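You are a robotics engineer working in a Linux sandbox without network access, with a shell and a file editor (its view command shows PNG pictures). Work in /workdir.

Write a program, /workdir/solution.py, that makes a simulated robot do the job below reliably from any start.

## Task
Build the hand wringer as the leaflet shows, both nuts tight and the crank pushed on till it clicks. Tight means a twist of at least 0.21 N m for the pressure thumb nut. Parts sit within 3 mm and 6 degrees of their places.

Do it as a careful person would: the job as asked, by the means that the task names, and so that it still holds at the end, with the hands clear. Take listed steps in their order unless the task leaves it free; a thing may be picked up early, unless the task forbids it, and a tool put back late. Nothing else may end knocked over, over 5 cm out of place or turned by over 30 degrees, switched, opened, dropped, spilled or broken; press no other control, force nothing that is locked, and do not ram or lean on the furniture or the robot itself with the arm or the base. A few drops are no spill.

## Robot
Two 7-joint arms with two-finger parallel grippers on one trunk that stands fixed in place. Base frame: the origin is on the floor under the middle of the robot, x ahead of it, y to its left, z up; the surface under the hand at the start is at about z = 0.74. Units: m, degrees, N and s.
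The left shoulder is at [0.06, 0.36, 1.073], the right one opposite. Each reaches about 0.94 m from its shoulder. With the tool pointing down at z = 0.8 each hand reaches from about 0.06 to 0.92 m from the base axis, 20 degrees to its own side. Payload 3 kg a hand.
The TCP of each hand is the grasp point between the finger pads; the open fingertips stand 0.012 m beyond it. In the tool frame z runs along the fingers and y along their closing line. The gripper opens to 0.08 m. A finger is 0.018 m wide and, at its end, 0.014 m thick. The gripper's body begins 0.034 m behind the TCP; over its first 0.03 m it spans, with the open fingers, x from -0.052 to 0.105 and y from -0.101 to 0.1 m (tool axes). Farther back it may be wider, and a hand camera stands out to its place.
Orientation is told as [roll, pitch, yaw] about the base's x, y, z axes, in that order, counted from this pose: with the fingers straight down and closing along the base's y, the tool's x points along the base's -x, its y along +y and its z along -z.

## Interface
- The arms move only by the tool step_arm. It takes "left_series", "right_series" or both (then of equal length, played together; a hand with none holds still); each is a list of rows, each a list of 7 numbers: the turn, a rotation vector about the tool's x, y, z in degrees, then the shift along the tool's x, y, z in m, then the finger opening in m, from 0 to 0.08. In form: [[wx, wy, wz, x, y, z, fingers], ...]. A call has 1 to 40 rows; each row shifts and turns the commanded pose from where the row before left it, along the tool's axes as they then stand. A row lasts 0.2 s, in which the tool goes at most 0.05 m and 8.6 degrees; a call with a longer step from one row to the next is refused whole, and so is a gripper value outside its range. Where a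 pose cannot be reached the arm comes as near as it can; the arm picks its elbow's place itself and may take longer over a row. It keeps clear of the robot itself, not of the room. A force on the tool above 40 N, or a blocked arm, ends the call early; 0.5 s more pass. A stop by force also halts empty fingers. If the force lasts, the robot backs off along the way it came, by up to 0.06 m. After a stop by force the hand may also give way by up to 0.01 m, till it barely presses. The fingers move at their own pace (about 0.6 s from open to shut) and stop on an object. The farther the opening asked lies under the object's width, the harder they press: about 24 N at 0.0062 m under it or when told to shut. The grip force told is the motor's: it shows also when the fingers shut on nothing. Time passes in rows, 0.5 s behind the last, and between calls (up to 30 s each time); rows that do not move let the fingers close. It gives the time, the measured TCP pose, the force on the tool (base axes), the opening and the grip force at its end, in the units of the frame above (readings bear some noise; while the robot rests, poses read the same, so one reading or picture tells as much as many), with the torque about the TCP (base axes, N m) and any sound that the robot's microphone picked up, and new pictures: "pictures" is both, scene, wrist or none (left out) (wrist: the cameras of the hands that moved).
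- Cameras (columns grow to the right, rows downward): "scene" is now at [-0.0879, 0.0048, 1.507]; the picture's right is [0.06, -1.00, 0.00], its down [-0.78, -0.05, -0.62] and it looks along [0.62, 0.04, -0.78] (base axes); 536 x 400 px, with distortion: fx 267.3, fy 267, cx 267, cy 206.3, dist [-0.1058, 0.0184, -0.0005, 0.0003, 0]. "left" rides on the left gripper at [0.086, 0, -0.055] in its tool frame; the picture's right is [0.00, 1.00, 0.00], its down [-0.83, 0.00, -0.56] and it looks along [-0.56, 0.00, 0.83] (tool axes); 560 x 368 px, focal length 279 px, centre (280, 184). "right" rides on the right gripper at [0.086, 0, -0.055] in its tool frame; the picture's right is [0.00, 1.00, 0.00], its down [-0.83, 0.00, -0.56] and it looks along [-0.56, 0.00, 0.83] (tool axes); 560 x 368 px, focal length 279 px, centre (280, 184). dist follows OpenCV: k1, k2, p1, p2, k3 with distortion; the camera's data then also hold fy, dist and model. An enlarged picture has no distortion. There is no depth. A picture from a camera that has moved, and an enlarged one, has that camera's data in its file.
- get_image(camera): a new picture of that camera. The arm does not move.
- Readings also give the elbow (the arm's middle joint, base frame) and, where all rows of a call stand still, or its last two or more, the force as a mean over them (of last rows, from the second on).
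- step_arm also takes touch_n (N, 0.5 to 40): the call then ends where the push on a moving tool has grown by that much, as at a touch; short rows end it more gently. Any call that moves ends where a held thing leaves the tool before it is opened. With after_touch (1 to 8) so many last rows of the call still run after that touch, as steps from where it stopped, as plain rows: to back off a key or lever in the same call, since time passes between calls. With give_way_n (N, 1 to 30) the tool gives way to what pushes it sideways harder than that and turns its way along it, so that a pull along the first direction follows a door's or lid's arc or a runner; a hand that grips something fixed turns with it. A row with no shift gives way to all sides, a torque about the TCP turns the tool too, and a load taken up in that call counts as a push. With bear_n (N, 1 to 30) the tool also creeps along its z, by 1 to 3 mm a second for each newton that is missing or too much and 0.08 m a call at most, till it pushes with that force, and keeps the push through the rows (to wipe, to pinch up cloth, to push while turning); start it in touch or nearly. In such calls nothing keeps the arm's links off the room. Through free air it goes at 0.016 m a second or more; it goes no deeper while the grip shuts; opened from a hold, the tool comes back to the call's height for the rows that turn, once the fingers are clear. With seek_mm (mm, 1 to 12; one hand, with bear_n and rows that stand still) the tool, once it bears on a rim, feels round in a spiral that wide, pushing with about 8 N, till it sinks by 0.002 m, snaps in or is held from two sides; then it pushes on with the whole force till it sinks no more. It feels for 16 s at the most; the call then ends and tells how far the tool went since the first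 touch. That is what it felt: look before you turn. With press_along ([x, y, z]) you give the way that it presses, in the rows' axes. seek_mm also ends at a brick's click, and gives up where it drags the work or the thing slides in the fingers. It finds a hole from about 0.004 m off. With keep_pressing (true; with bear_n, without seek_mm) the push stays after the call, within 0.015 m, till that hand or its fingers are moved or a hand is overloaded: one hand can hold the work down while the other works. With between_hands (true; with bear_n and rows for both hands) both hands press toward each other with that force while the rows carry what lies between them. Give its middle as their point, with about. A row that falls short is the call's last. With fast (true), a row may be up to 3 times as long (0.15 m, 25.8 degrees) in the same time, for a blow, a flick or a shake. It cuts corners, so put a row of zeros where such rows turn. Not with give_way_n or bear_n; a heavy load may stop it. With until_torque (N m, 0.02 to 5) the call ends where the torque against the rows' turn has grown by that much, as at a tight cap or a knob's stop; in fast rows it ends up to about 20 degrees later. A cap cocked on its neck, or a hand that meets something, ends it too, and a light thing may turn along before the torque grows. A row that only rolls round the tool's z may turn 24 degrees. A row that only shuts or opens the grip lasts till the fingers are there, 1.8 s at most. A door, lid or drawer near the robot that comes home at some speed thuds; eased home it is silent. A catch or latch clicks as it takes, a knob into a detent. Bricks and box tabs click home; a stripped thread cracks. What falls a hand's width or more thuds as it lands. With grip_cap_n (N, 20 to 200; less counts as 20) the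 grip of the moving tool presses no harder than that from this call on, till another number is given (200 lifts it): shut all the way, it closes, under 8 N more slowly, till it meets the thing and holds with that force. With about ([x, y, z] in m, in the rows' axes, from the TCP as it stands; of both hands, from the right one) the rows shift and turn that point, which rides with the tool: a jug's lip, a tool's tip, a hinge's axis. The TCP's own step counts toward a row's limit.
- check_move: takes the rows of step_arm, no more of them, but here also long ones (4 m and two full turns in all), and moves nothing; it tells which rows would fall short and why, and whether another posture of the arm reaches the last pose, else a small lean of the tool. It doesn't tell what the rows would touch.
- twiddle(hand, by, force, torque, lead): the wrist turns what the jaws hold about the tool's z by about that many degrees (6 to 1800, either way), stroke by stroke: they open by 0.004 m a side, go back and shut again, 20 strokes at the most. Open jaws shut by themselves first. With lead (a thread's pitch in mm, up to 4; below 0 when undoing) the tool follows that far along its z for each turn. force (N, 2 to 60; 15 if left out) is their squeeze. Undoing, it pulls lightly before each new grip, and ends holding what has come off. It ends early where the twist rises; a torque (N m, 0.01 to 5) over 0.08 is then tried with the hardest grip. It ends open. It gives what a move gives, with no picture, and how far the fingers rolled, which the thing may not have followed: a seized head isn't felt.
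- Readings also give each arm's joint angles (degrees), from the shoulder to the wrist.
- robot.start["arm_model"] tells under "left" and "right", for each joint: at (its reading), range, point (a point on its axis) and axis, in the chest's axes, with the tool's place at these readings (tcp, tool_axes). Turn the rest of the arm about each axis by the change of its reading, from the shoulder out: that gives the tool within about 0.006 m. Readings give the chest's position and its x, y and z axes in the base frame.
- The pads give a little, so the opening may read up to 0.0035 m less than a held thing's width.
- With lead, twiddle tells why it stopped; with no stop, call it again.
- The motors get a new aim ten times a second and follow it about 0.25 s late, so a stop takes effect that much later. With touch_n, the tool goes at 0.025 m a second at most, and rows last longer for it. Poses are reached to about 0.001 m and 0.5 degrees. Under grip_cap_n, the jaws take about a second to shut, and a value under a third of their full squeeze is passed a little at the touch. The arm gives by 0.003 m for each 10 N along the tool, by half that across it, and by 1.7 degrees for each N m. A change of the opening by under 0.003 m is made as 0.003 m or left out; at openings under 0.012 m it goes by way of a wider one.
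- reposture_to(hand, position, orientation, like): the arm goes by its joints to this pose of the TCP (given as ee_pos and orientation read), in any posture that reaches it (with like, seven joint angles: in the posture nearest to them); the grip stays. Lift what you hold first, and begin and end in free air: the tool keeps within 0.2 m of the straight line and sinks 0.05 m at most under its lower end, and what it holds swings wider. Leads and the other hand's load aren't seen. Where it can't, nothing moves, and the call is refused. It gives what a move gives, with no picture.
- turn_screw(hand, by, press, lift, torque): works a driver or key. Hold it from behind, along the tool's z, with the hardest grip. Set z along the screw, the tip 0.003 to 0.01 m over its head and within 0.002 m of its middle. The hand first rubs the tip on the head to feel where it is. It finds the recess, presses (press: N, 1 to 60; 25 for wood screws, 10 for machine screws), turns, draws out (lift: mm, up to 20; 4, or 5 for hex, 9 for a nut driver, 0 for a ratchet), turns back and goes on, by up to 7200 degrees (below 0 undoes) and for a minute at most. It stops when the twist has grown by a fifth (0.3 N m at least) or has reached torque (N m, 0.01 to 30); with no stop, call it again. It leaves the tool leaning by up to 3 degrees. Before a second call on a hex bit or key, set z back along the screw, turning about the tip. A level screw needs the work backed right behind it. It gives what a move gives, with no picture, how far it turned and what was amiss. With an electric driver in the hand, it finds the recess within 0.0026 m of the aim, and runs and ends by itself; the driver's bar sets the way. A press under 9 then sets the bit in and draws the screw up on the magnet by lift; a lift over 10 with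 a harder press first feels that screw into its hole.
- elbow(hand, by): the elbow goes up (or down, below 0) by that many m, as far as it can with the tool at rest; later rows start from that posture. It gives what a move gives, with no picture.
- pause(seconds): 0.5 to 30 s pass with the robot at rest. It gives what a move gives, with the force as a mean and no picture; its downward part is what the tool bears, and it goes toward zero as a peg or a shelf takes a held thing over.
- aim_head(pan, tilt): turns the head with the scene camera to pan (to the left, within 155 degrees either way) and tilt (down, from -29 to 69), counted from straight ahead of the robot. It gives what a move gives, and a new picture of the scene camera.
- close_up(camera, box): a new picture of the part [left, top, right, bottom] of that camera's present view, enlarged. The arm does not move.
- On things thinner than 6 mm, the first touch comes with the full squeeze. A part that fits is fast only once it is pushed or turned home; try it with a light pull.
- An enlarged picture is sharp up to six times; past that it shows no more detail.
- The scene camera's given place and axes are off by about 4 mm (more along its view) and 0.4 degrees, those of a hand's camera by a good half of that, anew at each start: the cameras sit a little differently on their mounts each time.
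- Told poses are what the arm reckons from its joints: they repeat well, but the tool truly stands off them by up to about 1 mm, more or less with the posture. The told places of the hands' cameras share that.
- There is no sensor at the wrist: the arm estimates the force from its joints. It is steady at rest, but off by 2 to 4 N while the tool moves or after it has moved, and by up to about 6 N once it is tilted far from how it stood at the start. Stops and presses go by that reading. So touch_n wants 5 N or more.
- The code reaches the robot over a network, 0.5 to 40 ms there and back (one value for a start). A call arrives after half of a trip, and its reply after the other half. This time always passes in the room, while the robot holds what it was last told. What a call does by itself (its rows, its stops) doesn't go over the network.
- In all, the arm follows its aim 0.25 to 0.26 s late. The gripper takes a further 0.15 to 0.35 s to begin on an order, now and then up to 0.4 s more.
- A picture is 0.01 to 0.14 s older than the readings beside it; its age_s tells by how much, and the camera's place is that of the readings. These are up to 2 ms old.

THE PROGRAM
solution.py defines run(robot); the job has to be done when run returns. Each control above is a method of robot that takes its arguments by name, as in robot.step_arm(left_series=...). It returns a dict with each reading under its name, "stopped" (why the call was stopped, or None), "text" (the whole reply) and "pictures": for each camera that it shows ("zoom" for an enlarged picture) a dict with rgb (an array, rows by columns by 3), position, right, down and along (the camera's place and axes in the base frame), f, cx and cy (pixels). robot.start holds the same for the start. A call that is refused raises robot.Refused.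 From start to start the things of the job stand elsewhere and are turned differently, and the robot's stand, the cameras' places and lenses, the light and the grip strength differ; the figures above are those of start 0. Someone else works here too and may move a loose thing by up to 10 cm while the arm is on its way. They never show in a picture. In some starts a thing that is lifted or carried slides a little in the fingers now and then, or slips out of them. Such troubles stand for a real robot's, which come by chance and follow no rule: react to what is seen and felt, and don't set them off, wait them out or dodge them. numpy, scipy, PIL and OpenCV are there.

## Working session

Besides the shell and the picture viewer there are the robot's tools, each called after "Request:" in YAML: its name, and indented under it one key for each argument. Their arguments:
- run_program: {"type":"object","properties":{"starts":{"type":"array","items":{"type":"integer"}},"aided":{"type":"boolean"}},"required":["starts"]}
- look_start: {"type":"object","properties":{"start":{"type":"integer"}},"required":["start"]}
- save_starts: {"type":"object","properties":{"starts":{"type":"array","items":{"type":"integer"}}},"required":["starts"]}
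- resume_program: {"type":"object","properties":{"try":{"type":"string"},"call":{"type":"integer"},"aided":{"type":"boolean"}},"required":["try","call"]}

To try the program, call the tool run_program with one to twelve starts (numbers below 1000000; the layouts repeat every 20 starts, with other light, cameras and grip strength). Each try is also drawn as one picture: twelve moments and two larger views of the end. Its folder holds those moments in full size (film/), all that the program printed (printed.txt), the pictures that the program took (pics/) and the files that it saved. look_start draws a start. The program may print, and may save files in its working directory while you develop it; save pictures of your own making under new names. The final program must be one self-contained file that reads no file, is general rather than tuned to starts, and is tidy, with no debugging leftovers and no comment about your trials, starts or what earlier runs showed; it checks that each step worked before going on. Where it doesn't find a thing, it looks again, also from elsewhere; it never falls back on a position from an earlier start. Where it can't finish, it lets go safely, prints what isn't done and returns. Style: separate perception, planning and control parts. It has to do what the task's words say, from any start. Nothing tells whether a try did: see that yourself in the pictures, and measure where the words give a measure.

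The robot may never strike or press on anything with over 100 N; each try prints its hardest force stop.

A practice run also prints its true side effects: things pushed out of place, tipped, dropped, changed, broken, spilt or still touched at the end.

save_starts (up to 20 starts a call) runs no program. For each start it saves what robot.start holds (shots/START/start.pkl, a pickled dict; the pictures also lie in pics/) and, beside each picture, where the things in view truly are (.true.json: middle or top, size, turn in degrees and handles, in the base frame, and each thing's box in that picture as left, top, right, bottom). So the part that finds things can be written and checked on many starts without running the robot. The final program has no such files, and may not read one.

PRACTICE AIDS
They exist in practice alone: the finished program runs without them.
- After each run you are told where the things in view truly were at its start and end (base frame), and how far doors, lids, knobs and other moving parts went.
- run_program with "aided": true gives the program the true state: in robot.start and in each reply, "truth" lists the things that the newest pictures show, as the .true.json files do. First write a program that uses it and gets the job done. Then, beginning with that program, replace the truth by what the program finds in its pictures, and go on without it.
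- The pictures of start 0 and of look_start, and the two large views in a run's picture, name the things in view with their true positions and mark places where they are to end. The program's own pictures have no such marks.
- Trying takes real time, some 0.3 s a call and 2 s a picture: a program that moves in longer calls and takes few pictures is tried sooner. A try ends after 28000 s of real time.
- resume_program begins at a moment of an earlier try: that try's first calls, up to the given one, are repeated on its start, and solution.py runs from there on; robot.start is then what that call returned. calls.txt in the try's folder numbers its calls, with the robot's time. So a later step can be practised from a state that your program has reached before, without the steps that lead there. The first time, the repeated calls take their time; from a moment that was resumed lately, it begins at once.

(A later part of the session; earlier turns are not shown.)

```bash
cd /workdir && cat src/70_job.py
```

```text
# ---------------------------------------------------------------- the job

ATTEMPTS = 8
NUT_TORQUE = 0.3
PRESSED = -1.5 * MM
# Offsets (mm) for the tries at a seat: in the plane of the fingers, and along their closing line.
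SEARCH = (0, 0), (0, 0), (1.5, 0), (-1.5, 0), (0, 1.5), (0, -1.5), (3, 0), (-3, 0)


class Insertion:
    """Brings the held part into its seat. Depths tell how far it still has to go."""

    def __init__(self, lookout, seat, end):
        self.lookout, self.mover, self.arms, self.scene = lookout, lookout.mover, lookout.arms, lookout.scene
        self.seat, self.hold, self.hand = seat, lookout.mover.hold, end.hand
        self.goal = inverse(standing(self.scene.bed.pose)) @ end.pose

    @property
    def way_out(self):
        return self.scene.bed.pose[:3, :3] @ self.seat.way_out

    @property
    def depth(self):
        return (self.hold.thing.pose - self.scene.bed.pose @ self.goal)[:3, 3] @ self.way_out

    def tool_at(self, depth):
        return shift(depth * self.way_out) @ self.scene.bed.pose @ self.goal @ self.hold.grasp

    def straight_to(self, depth):
        return shift((depth - self.depth) * self.way_out) @ self.arms.pose(self.hand)

    def line_up(self):
        """Measures the held part and the bed in the same pictures."""
        entry = apply(self.scene.bed.pose @ shift(self.seat.lead * self.seat.way_out) @ self.goal, self.seat.shape.points)
        sight = self.lookout.look(self.hand, np.vstack([self.hold.thing.points(), entry]), 0.008)
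        self.lookout.measure_hold(self.hold, sight)
        if self.hold.has_slid():
            raise Trouble(f"the {self.seat.shape.name} has slid in the fingers")
        if not self.lookout.find_bed([sight.close, sight.wide], others=self.hold.thing.solids()):
            raise Trouble("the bed does not show under the hand")

    def feed(self, depth, stride, aside=None):
        """Creeps to the depth, going on after a touch as long as that gains ground; returns whether it got there."""
        start, goal = self.arms.pose(self.hand), self.straight_to(depth)
        if aside is not None:
            start, goal = (shift(aside) @ self.tool_at(d) for d in (self.depth, depth))
        touched, before = self.mover.creep(self.hand, goal, stride, 8, start), self.seat.lead - 2 * MM
        while touched and max(depth, 0) + MM < self.depth < before - 1.5 * MM:
            before = self.depth
            touched = self.mover.creep(self.hand, self.straight_to(depth), stride, 10)
        return not touched or self.depth < max(depth, 0) + MM

    def back_out(self):
        self.mover.glide(self.hand, self.straight_to(self.seat.lead + 0.02), pace=0.3)

    def enter(self):
        """Feeds the part in until its seat has caught it."""
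        seat, lead = self.seat, self.seat.lead
        over_rods = 0 if seat.shape is CRANK else (TALL_ROD + 45) * MM - self.goal[2, 3]
        self.mover.travel(self.hand, self.tool_at(max(lead + 0.025, over_rods)))
        self.line_up()
        for offsets in SEARCH:
            self.mover.glide(self.hand, self.tool_at(lead + 0.02), pace=0.5)
            self.line_up()
            across = self.tool_at(0)[:3, 1]
            aside = MM * np.array(offsets) @ [np.cross(self.way_out, across), across]
            self.mover.glide(self.hand, *(shift(aside) @ self.tool_at(lead + gap) for gap in (0.012, 0.006)), pace=0.2)
            if self.feed(seat.catch, 2 * MM, aside):
                return
            self.back_out()
        raise Trouble(f"the {seat.shape.name} does not go into its place")

    def push_till_click(self):
        self.arms.sounds = ""
        self.feed(4 * MM, 2 * MM)
        resting, pushes = self.arms.force(self.hand), 0
        while "snap" not in self.arms.sounds and "click" not in self.arms.sounds:
            if (self.arms.force(self.hand) - resting) @ self.way_out > 32 or pushes > 14:
                self.back_out()
                raise Trouble("the crank does not click")
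            self.mover.play({self.hand: [shift(-1.5 * MM * self.way_out) @ self.arms.pose(self.hand)]})
            pushes += 1
        strain = max(0.0, (self.arms.force(self.hand) - resting) @ self.way_out) * 0.15 * MM
        self.mover.play({self.hand: [shift(strain * self.way_out) @ self.arms.pose(self.hand)]})


class Builder:
    """Takes the leaflet's steps in their order and checks each."""

    def __init__(self, robot):
        self.arms, self.scene, self.planner = Arms(robot), Scene(), Planner(robot.start["chest position"])
        self.mover = Mover(self.arms, self.planner.reach, self.scene)
        self.lookout = Lookout(self.mover, self.planner)
        self.steps = make_steps()
        self.seats = [seat for step in self.steps for seat in step]
        self.tight = set()

    def build(self):
        self.lookout.get_bearings()
        if self.scene.missing(self.scene.things):
            self.lookout.search()
        self.scene.bed.pose = self.planner.crank_end(self.seats, self.scene)
        for step in self.steps:
            self.complete(step)

    def is_done(self, seat):
        return seat.part is not None and (seat.shape is not NUT or seat in self.tight)

    def complete(self, step):
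        trouble = Trouble(f"the {step[0].shape.name} could not be brought to its place")
        for _ in range(ATTEMPTS * len(step)):
            try:
                self.advance(step)
            except Trouble as error:
                trouble = error
                self.recover()
            if all(map(self.is_done, step)):
                return
        raise trouble

    def advance(self, step):
        """Does the next thing that the step needs."""
        empty = [seat for seat in step if seat.part is None]
        if not empty:
            return self.tighten(next(seat for seat in step if not self.is_done(seat)))
        seat, thing, pick = self.planner.assign(empty, self.lookout.loose(step[0].shape), self.scene)
        self.lookout.inspect(thing, pick)
        bed, obstacles = self.scene.bed.pose, obstacles_in(self.scene, thing)
        way = self.first_feasible(self.planner.to_seat(thing.pose, seat, bed, obstacles))
        if way:
            return self.fit(thing, seat, *way)
        blocker = self.planner.blocker(thing, self.scene)
        if blocker:
            return self.set_aside(blocker)
        return self.relay(thing, self.planner.by_table(thing, seat, bed, self.scene.ground, obstacles))

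    def first_feasible(self, ways):
        return next(((pick, end) for _, pick, end in itertools.islice(ways, 12)
                     if self.mover.can_visit(pick.hand, [pick.tool, end.tool])), None)

    def reach_for(self, thing, pick):
        approach = inverse(thing.pose) @ pick.tool
        self.arms.opening[pick.hand] = pick.opening
        self.mover.travel(pick.hand, backed_off(pick.tool, 0.055))
        self.lookout.confirm(pick.hand, thing)
        self.mover.take(replace(pick, tool=thing.pose @ approach), thing)

    def pick_up(self, thing, pick):
        self.reach_for(thing, pick)
        self.mover.rise(pick.hand, 0.03)
        if pick.grasp.width > THIN_WALL:
            self.lookout.measure_hold(self.mover.hold)

    def relay(self, thing, ways):
        """Lays the thing down elsewhere."""
        way = self.first_feasible(ways)
        if not way:
            raise Trouble(f"no grasp takes the {thing.shape.name} where it has to go")
        pick, end = way
        self.pick_up(thing, pick)
        self.mover.lay_down(end.pose, end.opening)

    def set_aside(self, thing):
        self.lookout.inspect(thing)
        obstacles = obstacles_in(self.scene, thing)
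        picks = list(self.planner.free_picks(thing.shape, thing.pose, obstacles))
        self.relay(thing, self.planner.to_open(thing, picks, self.scene.ground, obstacles))

    def fit(self, thing, seat, pick, end):
        self.pick_up(thing, pick)
        insertion = Insertion(self.lookout, seat, end)
        insertion.enter()
        if seat.shape is CRANK:
            insertion.push_till_click()
        elif seat.shape is NUT:
            insertion.feed(6 * MM, 1.5 * MM)
        else:
            height = self.planner.release_height(seat, replace(end, tool=insertion.tool_at(0)), self.mover.obstacles())
            outward = 0.6 * MM * np.sign(seat.pose[0, 3]) * self.scene.bed.pose[:3, 0]
            insertion.feed(height or PRESSED, 4 * MM if height else 2 * MM, outward if seat.shape in (MIDDLE, UPPER) else None)
        self.mover.let_go(end.opening)
        self.mover.rise(end.hand, 0.05)
        thing.fixed, seat.part = True, thing
        if seat.shape not in (CRANK, NUT):
            thing.pose = seat.shape.nearest_twin(self.scene.bed.pose @ seat.pose, thing.pose)
            self.verify(seat, end.hand)

    def verify(self, seat, hand):
        """Checks a stacked part. A roller is centred, so that the blocks over it pass its shoulders."""
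        offset = self.lookout.check(seat, seat.part, hand)
        for _ in range(3):
            if offset is None or offset[2] > 6 * MM:
                break
            if seat.shape in ROLLERS and abs(offset[0]) > 0.7 * MM:
                self.slide(seat.part, -offset[0])
            elif seat.shape in (MIDDLE, UPPER) and offset[2] > 1.4 * MM:
                roller = [other.part for other in self.seats if other.shape in ROLLERS and other.part][-1]
                self.slide(roller, -1.2 * MM * np.sign(seat.pose[0, 3]))
            else:
                break
            offset = self.lookout.check(seat, seat.part, hand)
        if offset is None or np.linalg.norm(offset[:3]) > 2.6 * MM or np.linalg.norm(offset[3:]) > np.radians(4):
            self.give_up(seat, offset is not None)

    def give_up(self, seat, seen):
        """Counts the seat's part as loose again."""
        seat.part.fixed = False
        if not seen:
            self.scene.forget(seat.part)
        seat.part = None
        raise Trouble(f"the {seat.shape.name} does not sit in its place")

    def slide(self, roller, length):
        """Shifts a roller along the bed in its bearings."""
        obstacles = obstacles_in(self.scene, roller)
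        picks = self.planner.picks(roller.shape, roller.pose, 30)
        way = self.first_feasible(self.planner.pairs(picks, picks, obstacles))
        if way:
            pick = way[0]
            self.reach_for(roller, pick)
            self.mover.hold = None
            goal = shift(length * self.scene.bed.pose[:3, 0]) @ self.arms.pose(pick.hand)
            for _ in range(3):
                short = (goal - self.arms.pose(pick.hand))[:3, 3] @ self.scene.bed.pose[:3, 0]
                if short * np.sign(length) > 0.25 * MM:
                    self.mover.play({pick.hand: [shift(short * self.scene.bed.pose[:3, 0]) @ self.arms.pose(pick.hand)]})
            self.arms.grip(pick.hand, pick.opening)
            self.mover.rise(pick.hand, 0.05)

    def tighten(self, seat):
        """Turns the nut until it resists at the foot of its thread; that loosens the other one."""
        nut, obstacles = seat.part, obstacles_in(self.scene, seat.part)
        hand, tool = next(((hand, tool) for hand, tool in self.planner.at_nut(nut.pose, obstacles)[:8]
                           if self.mover.can_visit(hand, [tool])), (None, None))
        if hand is None:
            raise Trouble("no hand reaches the thumb nut")
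        resists, heights = False, []
        for _ in range(6):
            self.arms.opening[hand] = 0.045
            self.mover.travel(hand, moved_to(tool, nut.pose[:3, 3] + 0.055 * Z))
            offset = self.lookout.measure_seated(seat, nut, self.lookout.look(hand, nut.points(), 0.02))
            offset = self.lookout.check(seat, nut, hand) if offset is None else offset
            if offset is None or np.linalg.norm(offset[:2]) > 3 * MM:
                self.give_up(seat, False)
            heights.append(offset[2])
            if resists and offset[2] < 3 * MM:
                self.tight = {seat} if heights[0] - heights[-1] > 1.5 * MM else self.tight | {seat}
                return
            goal = moved_to(tool, (self.scene.bed.pose @ raised(seat.pose, offset[2] + 9 * MM))[:3, 3])
            self.mover.travel(hand, raised(goal, 0.04))
            self.mover.creep(hand, goal, 4 * MM)
            if resists:
                self.arms.screw(hand, -400, 1.0)
            resists = self.arms.screw(hand, 1800, NUT_TORQUE)
            self.arms.grip(hand, 0.045)
            self.mover.rise(hand, 0.035)
        raise Trouble("the thumb nut does not get tight")

    def put_back(self):
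        """Lays the held thing down where it came from or, failing that, in the open."""
        hold, obstacles = self.mover.hold, self.mover.obstacles()
        shape, opening = hold.thing.shape, min(hold.width + 0.012, WIDE_OPEN)
        pick = Stance(hold.hand, Grasp(hold.grasp, hold.width), self.arms.pose(hold.hand), 0, 0)
        ways = self.planner.to_open(replace(hold.thing, pose=hold.origin), [pick], self.scene.ground, obstacles)
        lay_low = apply(hold.origin, shape.points)[:, 2].min() < TABLE_Z + 0.016
        fits = obstacles.clearance(hold.origin @ hold.grasp, opening) > 0
        poses = itertools.chain([hold.origin] * bool(lay_low and fits), (end.pose for _, _, end in ways), [hold.origin])
        for pose in itertools.islice(poses, 4):
            try:
                return self.mover.hold and self.mover.lay_down(pose, opening)
            except Trouble:
                continue
        if self.mover.hold:
            self.mover.let_go(opening)
            self.scene.forget(hold.thing)

    def recover(self):
        """Empties the hands and brings the arms back to their sides."""
        if self.mover.hold:
            self.put_back()
        for hand in HANDS:
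            self.mover.park(hand)
            self.arms.reposture(hand, PARKED[hand])


def run(robot):
    builder = Builder(robot)
    try:
        builder.build()
    except (Trouble, robot.Refused) as trouble:
        undone = ", ".join(seat.shape.name for seat in builder.seats if not builder.is_done(seat))
        print(f"Stopped: {trouble}. Not done: {undone}.")
    try:
        builder.recover()
    except (Trouble, robot.Refused) as trouble:
        print(f"The hands could not be drawn clear: {trouble}.")
```

Request:
run_program:
  starts: [40,41,42,43,44,45,46,47]

```text
start 40: the program ran to its end; ended at 1123 s after 919 calls; force stops 0; side effects: none; picture: runs/014_start40/film.png
truly, at the start (base frame, m): wringer bed middle [0.501, 0.084, 0.815], turned -77.0 degrees; lower bearing block middle [0.753, 0.445, 0.759], turned -84.0 degrees; middle bearing block middle [0.448, 0.343, 0.767], turned -90.0 degrees; top bearing block middle [0.448, 0.399, 0.758], turned -90.0 degrees; rubber buffer middle [0.39, 0.268, 0.755], turned -165.0 degrees; lower bearing block middle [0.378, 0.05, 0.759], turned 113.0 degrees; middle bearing block middle [0.448, -0.203, 0.767], turned -90.0 degrees; top bearing block middle [0.448, -0.259, 0.758], turned -90.0 degrees; rubber buffer middle [0.448, -0.315, 0.755], turned -90.0 degrees; drip tray middle [0.535, -0.184, 0.756], turned -90.0 degrees; cream drive roller middle [0.614, -0.24, 0.767], turned 0.0 degrees; red top roller middle [0.614, 0.38, 0.767], turned 0.0 degrees; top bar middle [0.535, 0.38, 0.755], turned -90.0 degrees; pressure thumb nut middle [0.352, 0.153, 0.747], turned 81.0 degrees; pressure thumb nut middle [0.347, -0.023, 0.747], turned 77.0 degrees; crank middle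 [0.534, -0.325, 0.759], turned 67.0 degrees
truly, at the end (base frame, m): wringer bed middle [0.501, 0.084, 0.815], turned -77.0 degrees; lower bearing block middle [0.479, 0.18, 0.779], turned -77.0 degrees; middle bearing block middle [0.479, 0.18, 0.816], turned -77.0 degrees; rubber buffer middle [0.523, -0.012, 0.858], turned 103.0 degrees; lower bearing block middle [0.523, -0.011, 0.779], turned 103.0 degrees; middle bearing block middle [0.523, -0.012, 0.816], turned -77.0 degrees; rubber buffer middle [0.479, 0.18, 0.858], turned -77.0 degrees; drip tray middle [0.501, 0.085, 0.767], turned -77.0 degrees; cream drive roller middle [0.502, 0.076, 0.797], turned 13.0 degrees; red top roller middle [0.5, 0.083, 0.834], turned 13.0 degrees; top bar middle [0.535, 0.38, 0.755], turned -90.0 degrees; pressure thumb nut middle [0.352, 0.153, 0.747], turned 81.0 degrees; pressure thumb nut middle [0.347, -0.023, 0.747], turned 77.0 degrees; crank middle [0.535, -0.325, 0.759], turned 67.0 degrees; striped t-shirt middle [0.568, -0.661, 0.772], its own corners (two of the hem, then the upper outer ends) [[0.489, -0.665, 0.741], [0.561, -0.657, 0.741], [0.617, -0.759, 0.741], [0.513, -0.584, 0.741]], the middle of its top edge [0.652, -0.683, 0.745], 20% lying open; wringer bar board middle [0.5, 0.38, 0.747], turned -90.0 degrees
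Stopped: the rubber buffer is no longer under the hand. Not done: rubber buffer, top bar, thumb nut, thumb nut, crank.
cpu 188 MB 448 misses 6 troubles 15

start 41: the program ran to its end; ended at 745 s after 662 calls; force stops 0; side effects: none; picture: runs/014_start41/film.png
truly, at the start (base frame, m): wringer bed middle [0.644, 0.195, 0.815], turned -106.0 degrees; lower bearing block middle [0.468, 0.109, 0.759], turned 179.0 degrees; middle bearing block middle [0.549, 0.465, 0.767], turned -90.0 degrees; top bearing block middle [0.549, 0.521, 0.758], turned -90.0 degrees; rubber buffer middle [0.442, 0.525, 0.752], turned 35.0 degrees; lower bearing block middle [0.493, 0.301, 0.759], turned 6.0 degrees; middle bearing block middle [0.553, -0.101, 0.767], turned -90.0 degrees; top bearing block middle [0.554, -0.157, 0.758], turned -90.0 degrees; rubber buffer middle [0.577, -0.24, 0.755], turned 162.0 degrees; drip tray middle [0.64, -0.081, 0.756], turned -90.0 degrees; cream drive roller middle [0.72, -0.137, 0.767], turned 0.0 degrees; red top roller middle [0.715, 0.5, 0.767], turned 0.0 degrees; top bar middle [0.636, 0.501, 0.755], turned -90.0 degrees; pressure thumb nut middle [0.431, 0.42, 0.747], turned -9.0 degrees; pressure thumb nut middle [0.548, 0.032, 0.747], turned -32.0 degrees; crank middle [0.641, -0.222, 0.759], turned 67.0 degrees
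truly, at the end (base frame, m): wringer bed middle [0.644, 0.195, 0.815], turned -106.0 degrees; lower bearing block middle [0.671, 0.289, 0.779], turned -107.0 degrees; middle bearing block middle [0.549, 0.465, 0.767], turned -90.0 degrees; top bearing block middle [0.549, 0.521, 0.758], turned -90.0 degrees; rubber buffer middle [0.442, 0.525, 0.752], turned 35.0 degrees; lower bearing block middle [0.671, 0.288, 0.817], turned 74.0 degrees; middle bearing block middle [0.553, -0.101, 0.767], turned -90.0 degrees; top bearing block middle [0.554, -0.157, 0.758], turned -90.0 degrees; rubber buffer middle [0.577, -0.24, 0.755], turned 162.0 degrees; drip tray middle [0.64, -0.081, 0.756], turned -90.0 degrees; cream drive roller middle [0.72, -0.137, 0.767], turned 0.0 degrees; red top roller middle [0.715, 0.5, 0.767], turned 0.0 degrees; top bar middle [0.636, 0.501, 0.755], turned -90.0 degrees; pressure thumb nut middle [0.431, 0.42, 0.747], turned -9.0 degrees; pressure thumb nut middle [0.548, 0.032, 0.747], turned -32.0 degrees; crank middle [0.641, -0.222, 0.759], turned 67.0 degrees
Stopped: the lower bearing block is not where it was seen. Not done: lower bearing block, drip tray, cream drive roller, middle bearing block, middle bearing block, red top roller, top bearing block, top bearing block, rubber buffer, rubber buffer, top bar, thumb nut, thumb nut, crank.
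cpu 232 MB 463 misses 0 troubles 15

start 42: the program ran to its end; ended at 858 s after 653 calls; force stops 0; side effects: none; picture: runs/014_start42/film.png
truly, at the start (base frame, m): wringer bed middle [0.69, 0.041, 0.815], turned -6.0 degrees; lower bearing block middle [0.526, 0.276, 0.759], turned -23.0 degrees; middle bearing block middle [0.648, 0.293, 0.767], turned -90.0 degrees; top bearing block middle [0.669, 0.38, 0.758], turned 44.0 degrees; rubber buffer middle [0.596, 0.422, 0.755], turned -144.0 degrees; lower bearing block middle [0.821, -0.102, 0.759], turned 61.0 degrees; middle bearing block middle [0.648, -0.253, 0.767], turned -90.0 degrees; top bearing block middle [0.673, -0.316, 0.758], turned 12.0 degrees; rubber buffer middle [0.648, -0.365, 0.755], turned -90.0 degrees; drip tray middle [0.735, -0.234, 0.756], turned -90.0 degrees; cream drive roller middle [0.814, -0.29, 0.767], turned 0.0 degrees; red top roller middle [0.814, 0.33, 0.767], turned 0.0 degrees; top bar middle [0.735, 0.33, 0.755], turned -90.0 degrees; pressure thumb nut middle [0.54, 0.351, 0.749], turned -118.0 degrees; pressure thumb nut middle [0.624, -0.469, 0.747], turned 10.0 degrees; crank middle [0.734, -0.375, 0.759], turned 67.0 degrees
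truly, at the end (base frame, m): wringer bed middle [0.69, 0.041, 0.815], turned -6.0 degrees; lower bearing block middle [0.592, 0.05, 0.779], turned -6.0 degrees; middle bearing block middle [0.788, 0.031, 0.816], turned 174.0 degrees; top bearing block middle [0.787, 0.03, 0.843], turned -7.0 degrees; rubber buffer middle [0.787, 0.03, 0.858], turned 175.0 degrees; lower bearing block middle [0.786, 0.031, 0.779], turned 174.0 degrees; middle bearing block middle [0.592, 0.05, 0.816], turned -6.0 degrees; top bearing block middle [0.592, 0.05, 0.843], turned -6.0 degrees; rubber buffer middle [0.592, 0.051, 0.858], turned -6.0 degrees; drip tray middle [0.689, 0.041, 0.767], turned -6.0 degrees; cream drive roller middle [0.681, 0.041, 0.797], turned 84.0 degrees; red top roller middle [0.69, 0.04, 0.834], turned 84.0 degrees; top bar middle [0.734, 0.333, 0.755], turned -90.0 degrees; pressure thumb nut middle [0.54, 0.351, 0.749], turned -118.0 degrees; pressure thumb nut middle [0.624, -0.469, 0.747], turned 10.0 degrees; crank middle [0.735, -0.375, 0.759], turned 66.0 degrees
Stopped: the bed does not show under the hand. Not done: top bar, thumb nut, thumb nut, crank.
cpu 62 MB 411 misses 5 troubles 8

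start 43: the program ran to its end; ended at 897 s after 700 calls; force stops 0; side effects: none; picture: runs/014_start43/film.png
truly, at the start (base frame, m): wringer bed middle [0.547, 0.094, 0.815], turned 100.0 degrees; lower bearing block middle [0.36, 0.519, 0.768], turned -76.0 degrees; middle bearing block middle [0.442, 0.374, 0.767], turned -12.0 degrees; top bearing block middle [0.448, 0.449, 0.758], turned -90.0 degrees; rubber buffer middle [0.338, 0.228, 0.746], turned 137.0 degrees; lower bearing block middle [0.389, -0.308, 0.768], turned -143.0 degrees; middle bearing block middle [0.452, -0.161, 0.767], turned -87.0 degrees; top bearing block middle [0.455, -0.216, 0.758], turned -87.0 degrees; rubber buffer middle [0.457, -0.272, 0.755], turned -87.0 degrees; drip tray middle [0.538, -0.138, 0.756], turned -87.0 degrees; cream drive roller middle [0.62, -0.19, 0.767], turned 3.0 degrees; red top roller middle [0.614, 0.43, 0.767], turned 0.0 degrees; top bar middle [0.535, 0.43, 0.755], turned -90.0 degrees; pressure thumb nut middle [0.489, 0.277, 0.747], turned 25.0 degrees; pressure thumb nut middle [0.335, 0.1, 0.747], turned -20.0 degrees; crank middle [0.544, -0.278, 0.759], turned 69.0 degrees
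truly, at the end (base frame, m): wringer bed middle [0.547, 0.094, 0.815], turned 100.0 degrees; lower bearing block middle [0.531, 0.191, 0.779], turned -80.0 degrees; middle bearing block middle [0.531, 0.191, 0.816], turned 100.0 degrees; rubber buffer middle [0.564, -0.003, 0.858], turned 99.0 degrees; lower bearing block middle [0.563, -0.002, 0.779], turned 99.0 degrees; middle bearing block middle [0.564, -0.002, 0.816], turned -80.0 degrees; rubber buffer middle [0.531, 0.191, 0.858], turned -80.0 degrees; drip tray middle [0.547, 0.095, 0.767], turned -81.0 degrees; cream drive roller middle [0.548, 0.086, 0.797], turned 9.0 degrees; red top roller middle [0.547, 0.094, 0.834], turned 9.0 degrees; top bar middle [0.535, 0.429, 0.755], turned -89.0 degrees; pressure thumb nut middle [0.489, 0.277, 0.747], turned 25.0 degrees; pressure thumb nut middle [0.335, 0.1, 0.747], turned -20.0 degrees; crank middle [0.544, -0.278, 0.759], turned 69.0 degrees; striped t-shirt middle [0.568, -0.61, 0.772], its own corners (two of the hem, then the upper outer ends) [[0.489, -0.615, 0.741], [0.561, -0.606, 0.741], [0.618, -0.709, 0.741], [0.513, -0.534, 0.741]], the middle of its top edge [0.652, -0.633, 0.745], 20% lying open; wringer bar board middle [0.5, 0.43, 0.747], turned -90.0 degrees
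Stopped: the bed does not show under the hand. Not done: top bar, thumb nut, thumb nut, crank.
cpu 82 MB 430 misses 3 troubles 10

start 44: the program ran to its end; ended at 164 s after 126 calls; force stops 0; side effects: none; picture: runs/014_start44/film.png
truly, at the start (base frame, m): wringer bed middle [0.566, 0.051, 0.815], turned 137.0 degrees; lower bearing block middle [0.447, 0.5, 0.768], turned -130.0 degrees; middle bearing block middle [0.473, 0.335, 0.767], turned -58.0 degrees; top bearing block middle [0.461, 0.412, 0.758], turned -18.0 degrees; rubber buffer middle [0.394, 0.118, 0.746], turned -81.0 degrees; lower bearing block middle [0.428, -0.378, 0.766], turned 138.0 degrees; middle bearing block middle [0.446, -0.203, 0.767], turned -90.0 degrees; top bearing block middle [0.446, -0.259, 0.758], turned -90.0 degrees; rubber buffer middle [0.447, -0.315, 0.755], turned -90.0 degrees; drip tray middle [0.533, -0.183, 0.756], turned -90.0 degrees; cream drive roller middle [0.613, -0.239, 0.767], turned 0.0 degrees; red top roller middle [0.621, 0.389, 0.767], turned 5.0 degrees; top bar middle [0.542, 0.382, 0.755], turned -85.0 degrees; pressure thumb nut middle [0.376, 0.046, 0.747], turned 156.0 degrees; pressure thumb nut middle [0.345, -0.004, 0.747], turned 93.0 degrees; crank middle [0.533, -0.324, 0.759], turned 67.0 degrees
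truly, at the end (base frame, m): wringer bed middle [0.566, 0.051, 0.815], turned 137.0 degrees; lower bearing block middle [0.447, 0.5, 0.768], turned -130.0 degrees; middle bearing block middle [0.473, 0.335, 0.767], turned -58.0 degrees; top bearing block middle [0.461, 0.412, 0.758], turned -18.0 degrees; rubber buffer middle [0.394, 0.118, 0.746], turned -81.0 degrees; lower bearing block middle [0.494, 0.118, 0.779], turned 137.0 degrees; middle bearing block middle [0.446, -0.203, 0.767], turned -90.0 degrees; top bearing block middle [0.446, -0.259, 0.758], turned -90.0 degrees; rubber buffer middle [0.447, -0.315, 0.755], turned -90.0 degrees; drip tray middle [0.533, -0.183, 0.756], turned -90.0 degrees; cream drive roller middle [0.613, -0.239, 0.767], turned 0.0 degrees; red top roller middle [0.621, 0.389, 0.767], turned 5.0 degrees; top bar middle [0.542, 0.382, 0.755], turned -85.0 degrees; pressure thumb nut middle [0.376, 0.046, 0.747], turned 156.0 degrees; pressure thumb nut middle [0.345, -0.004, 0.747], turned 93.0 degrees; crank middle [0.533, -0.324, 0.759], turned 67.0 degrees
Stopped: the left arm cannot get back: it found no way there; nothing moved. Not done: lower bearing block, drip tray, cream drive roller, middle bearing block, middle bearing block, red top roller, top bearing block, top bearing block, rubber buffer, rubber buffer, top bar, thumb nut, thumb nut, crank.
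The hands could not be drawn clear: the left arm cannot get back: it found no way there; nothing moved.
cpu 49 MB 455 misses 0 troubles 4

start 45: the program ran to its end; ended at 500 s after 302 calls; force stops 0; side effects: none; picture: runs/014_start45/film.png
truly, at the start (base frame, m): wringer bed middle [0.655, 0.16, 0.815], turned -167.0 degrees; lower bearing block middle [0.485, 0.333, 0.768], turned 90.0 degrees; middle bearing block middle [0.568, 0.414, 0.767], turned -87.0 degrees; top bearing block middle [0.566, 0.47, 0.758], turned -87.0 degrees; rubber buffer middle [0.568, 0.365, 0.755], turned -175.0 degrees; lower bearing block middle [0.555, -0.025, 0.749], turned 73.0 degrees; middle bearing block middle [0.551, -0.155, 0.767], turned -88.0 degrees; top bearing block middle [0.553, -0.211, 0.758], turned -88.0 degrees; rubber buffer middle [0.556, -0.267, 0.755], turned -88.0 degrees; drip tray middle [0.637, -0.132, 0.756], turned -88.0 degrees; cream drive roller middle [0.719, -0.185, 0.767], turned 2.0 degrees; red top roller middle [0.733, 0.458, 0.767], turned 3.0 degrees; top bar middle [0.654, 0.455, 0.755], turned -87.0 degrees; pressure thumb nut middle [0.467, 0.176, 0.747], turned 120.0 degrees; pressure thumb nut middle [0.494, 0.072, 0.747], turned -47.0 degrees; crank middle [0.643, -0.273, 0.759], turned 69.0 degrees
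truly, at the end (base frame, m): wringer bed middle [0.655, 0.16, 0.815], turned -167.0 degrees; lower bearing block middle [0.56, 0.137, 0.779], turned 13.0 degrees; middle bearing block middle [0.568, 0.414, 0.767], turned -87.0 degrees; top bearing block middle [0.566, 0.47, 0.758], turned -87.0 degrees; rubber buffer middle [0.568, 0.365, 0.755], turned -175.0 degrees; lower bearing block middle [0.705, 0.047, 0.749], turned -1.0 degrees; middle bearing block middle [0.551, -0.155, 0.767], turned -88.0 degrees; top bearing block middle [0.553, -0.211, 0.758], turned -88.0 degrees; rubber buffer middle [0.556, -0.267, 0.755], turned -88.0 degrees; drip tray middle [0.637, -0.132, 0.756], turned -88.0 degrees; cream drive roller middle [0.719, -0.185, 0.767], turned 2.0 degrees; red top roller middle [0.733, 0.458, 0.767], turned 3.0 degrees; top bar middle [0.654, 0.455, 0.755], turned -87.0 degrees; pressure thumb nut middle [0.467, 0.176, 0.747], turned 120.0 degrees; pressure thumb nut middle [0.494, 0.072, 0.747], turned -47.0 degrees; crank middle [0.643, -0.273, 0.759], turned 69.0 degrees
Stopped: the fingers met something on the way to the lower bearing block. Not done: lower bearing block, drip tray, cream drive roller, middle bearing block, middle bearing block, red top roller, top bearing block, top bearing block, rubber buffer, rubber buffer, top bar, thumb nut, thumb nut, crank.
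cpu 79 MB 411 misses 0 troubles 14

start 46: the program ran to its end; ended at 946 s after 703 calls; force stops 0; side effects: none; picture: runs/014_start46/film.png
truly, at the start (base frame, m): wringer bed middle [0.675, 0.045, 0.815], turned 179.0 degrees; lower bearing block middle [0.62, 0.478, 0.764], turned -30.0 degrees; middle bearing block middle [0.598, 0.293, 0.767], turned -90.0 degrees; top bearing block middle [0.618, 0.343, 0.758], turned -123.0 degrees; rubber buffer middle [0.504, 0.076, 0.746], turned 43.0 degrees; lower bearing block middle [0.49, -0.356, 0.766], turned -51.0 degrees; middle bearing block middle [0.598, -0.253, 0.767], turned -90.0 degrees; top bearing block middle [0.598, -0.309, 0.758], turned -90.0 degrees; rubber buffer middle [0.598, -0.365, 0.755], turned -90.0 degrees; drip tray middle [0.685, -0.234, 0.756], turned -90.0 degrees; cream drive roller middle [0.764, -0.29, 0.767], turned 0.0 degrees; red top roller middle [0.764, 0.33, 0.767], turned 0.0 degrees; top bar middle [0.685, 0.33, 0.755], turned -90.0 degrees; pressure thumb nut middle [0.524, 0.363, 0.756], turned -47.0 degrees; pressure thumb nut middle [0.527, -0.184, 0.756], turned -86.0 degrees; crank middle [0.684, -0.375, 0.759], turned 67.0 degrees
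truly, at the end (base frame, m): wringer bed middle [0.675, 0.045, 0.815], turned 179.0 degrees; lower bearing block middle [0.772, 0.043, 0.779], turned 179.0 degrees; middle bearing block middle [0.773, 0.043, 0.816], turned 179.0 degrees; top bearing block middle [0.773, 0.043, 0.843], turned 179.0 degrees; rubber buffer middle [0.773, 0.043, 0.858], turned -1.0 degrees; lower bearing block middle [0.576, 0.046, 0.779], turned -2.0 degrees; middle bearing block middle [0.577, 0.046, 0.816], turned -1.0 degrees; top bearing block middle [0.577, 0.046, 0.843], turned -1.0 degrees; rubber buffer middle [0.577, 0.046, 0.858], turned -1.0 degrees; drip tray middle [0.674, 0.044, 0.769], turned -1.0 degrees; cream drive roller middle [0.666, 0.045, 0.797], turned -91.0 degrees; red top roller middle [0.675, 0.044, 0.834], turned 89.0 degrees; top bar middle [0.651, -0.036, 0.746], turned 1.0 degrees; pressure thumb nut middle [0.524, 0.363, 0.756], turned -47.0 degrees; pressure thumb nut middle [0.527, -0.184, 0.756], turned -86.0 degrees; crank middle [0.684, -0.375, 0.759], turned 66.0 degrees
Stopped: no grasp takes the top bar where it has to go. Not done: top bar, thumb nut, thumb nut, crank.
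cpu 80 MB 411 misses 6 troubles 8

start 47: the program ran to its end; ended at 1086 s after 829 calls; force stops 0; side effects: none; picture: runs/014_start47/film.png
truly, at the start (base frame, m): wringer bed middle [0.493, 0.019, 0.815], turned 101.0 degrees; lower bearing block middle [0.339, 0.46, 0.749], turned -163.0 degrees; middle bearing block middle [0.457, 0.329, 0.767], turned -94.0 degrees; top bearing block middle [0.479, 0.384, 0.758], turned -129.0 degrees; rubber buffer middle [0.382, 0.313, 0.755], turned 17.0 degrees; lower bearing block middle [0.389, -0.212, 0.768], turned -94.0 degrees; middle bearing block middle [0.448, -0.253, 0.767], turned -90.0 degrees; top bearing block middle [0.438, -0.33, 0.758], turned 95.0 degrees; rubber buffer middle [0.448, -0.365, 0.755], turned -90.0 degrees; drip tray middle [0.535, -0.234, 0.756], turned -90.0 degrees; cream drive roller middle [0.615, -0.29, 0.767], turned 0.0 degrees; red top roller middle [0.625, 0.356, 0.767], turned -4.0 degrees; top bar middle [0.546, 0.361, 0.755], turned -94.0 degrees; pressure thumb nut middle [0.368, -0.055, 0.747], turned -104.0 degrees; pressure thumb nut middle [0.427, -0.413, 0.756], turned 127.0 degrees; crank middle [0.535, -0.375, 0.759], turned 67.0 degrees
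truly, at the end (base frame, m): wringer bed middle [0.493, 0.019, 0.815], turned 101.0 degrees; lower bearing block middle [0.473, 0.115, 0.779], turned 101.0 degrees; middle bearing block middle [0.473, 0.115, 0.816], turned -79.0 degrees; top bearing block middle [0.511, -0.078, 0.843], turned 101.0 degrees; rubber buffer middle [0.512, -0.077, 0.858], turned -80.0 degrees; lower bearing block middle [0.511, -0.078, 0.779], turned -79.0 degrees; middle bearing block middle [0.511, -0.077, 0.816], turned -79.0 degrees; top bearing block middle [0.474, 0.115, 0.843], turned 101.0 degrees; rubber buffer middle [0.473, 0.115, 0.858], turned -79.0 degrees; drip tray middle [0.492, 0.02, 0.767], turned -79.0 degrees; cream drive roller middle [0.493, 0.01, 0.797], turned 11.0 degrees; red top roller middle [0.492, 0.019, 0.834], turned 11.0 degrees; top bar middle [0.546, 0.361, 0.755], turned -92.0 degrees; pressure thumb nut middle [0.368, -0.055, 0.747], turned -104.0 degrees; pressure thumb nut middle [0.427, -0.413, 0.756], turned 127.0 degrees; crank middle [0.535, -0.375, 0.759], turned 67.0 degrees
Stopped: the bed does not show under the hand. Not done: top bar, thumb nut, thumb nut, crank.
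cpu 78 MB 411 misses 11 troubles 11
```

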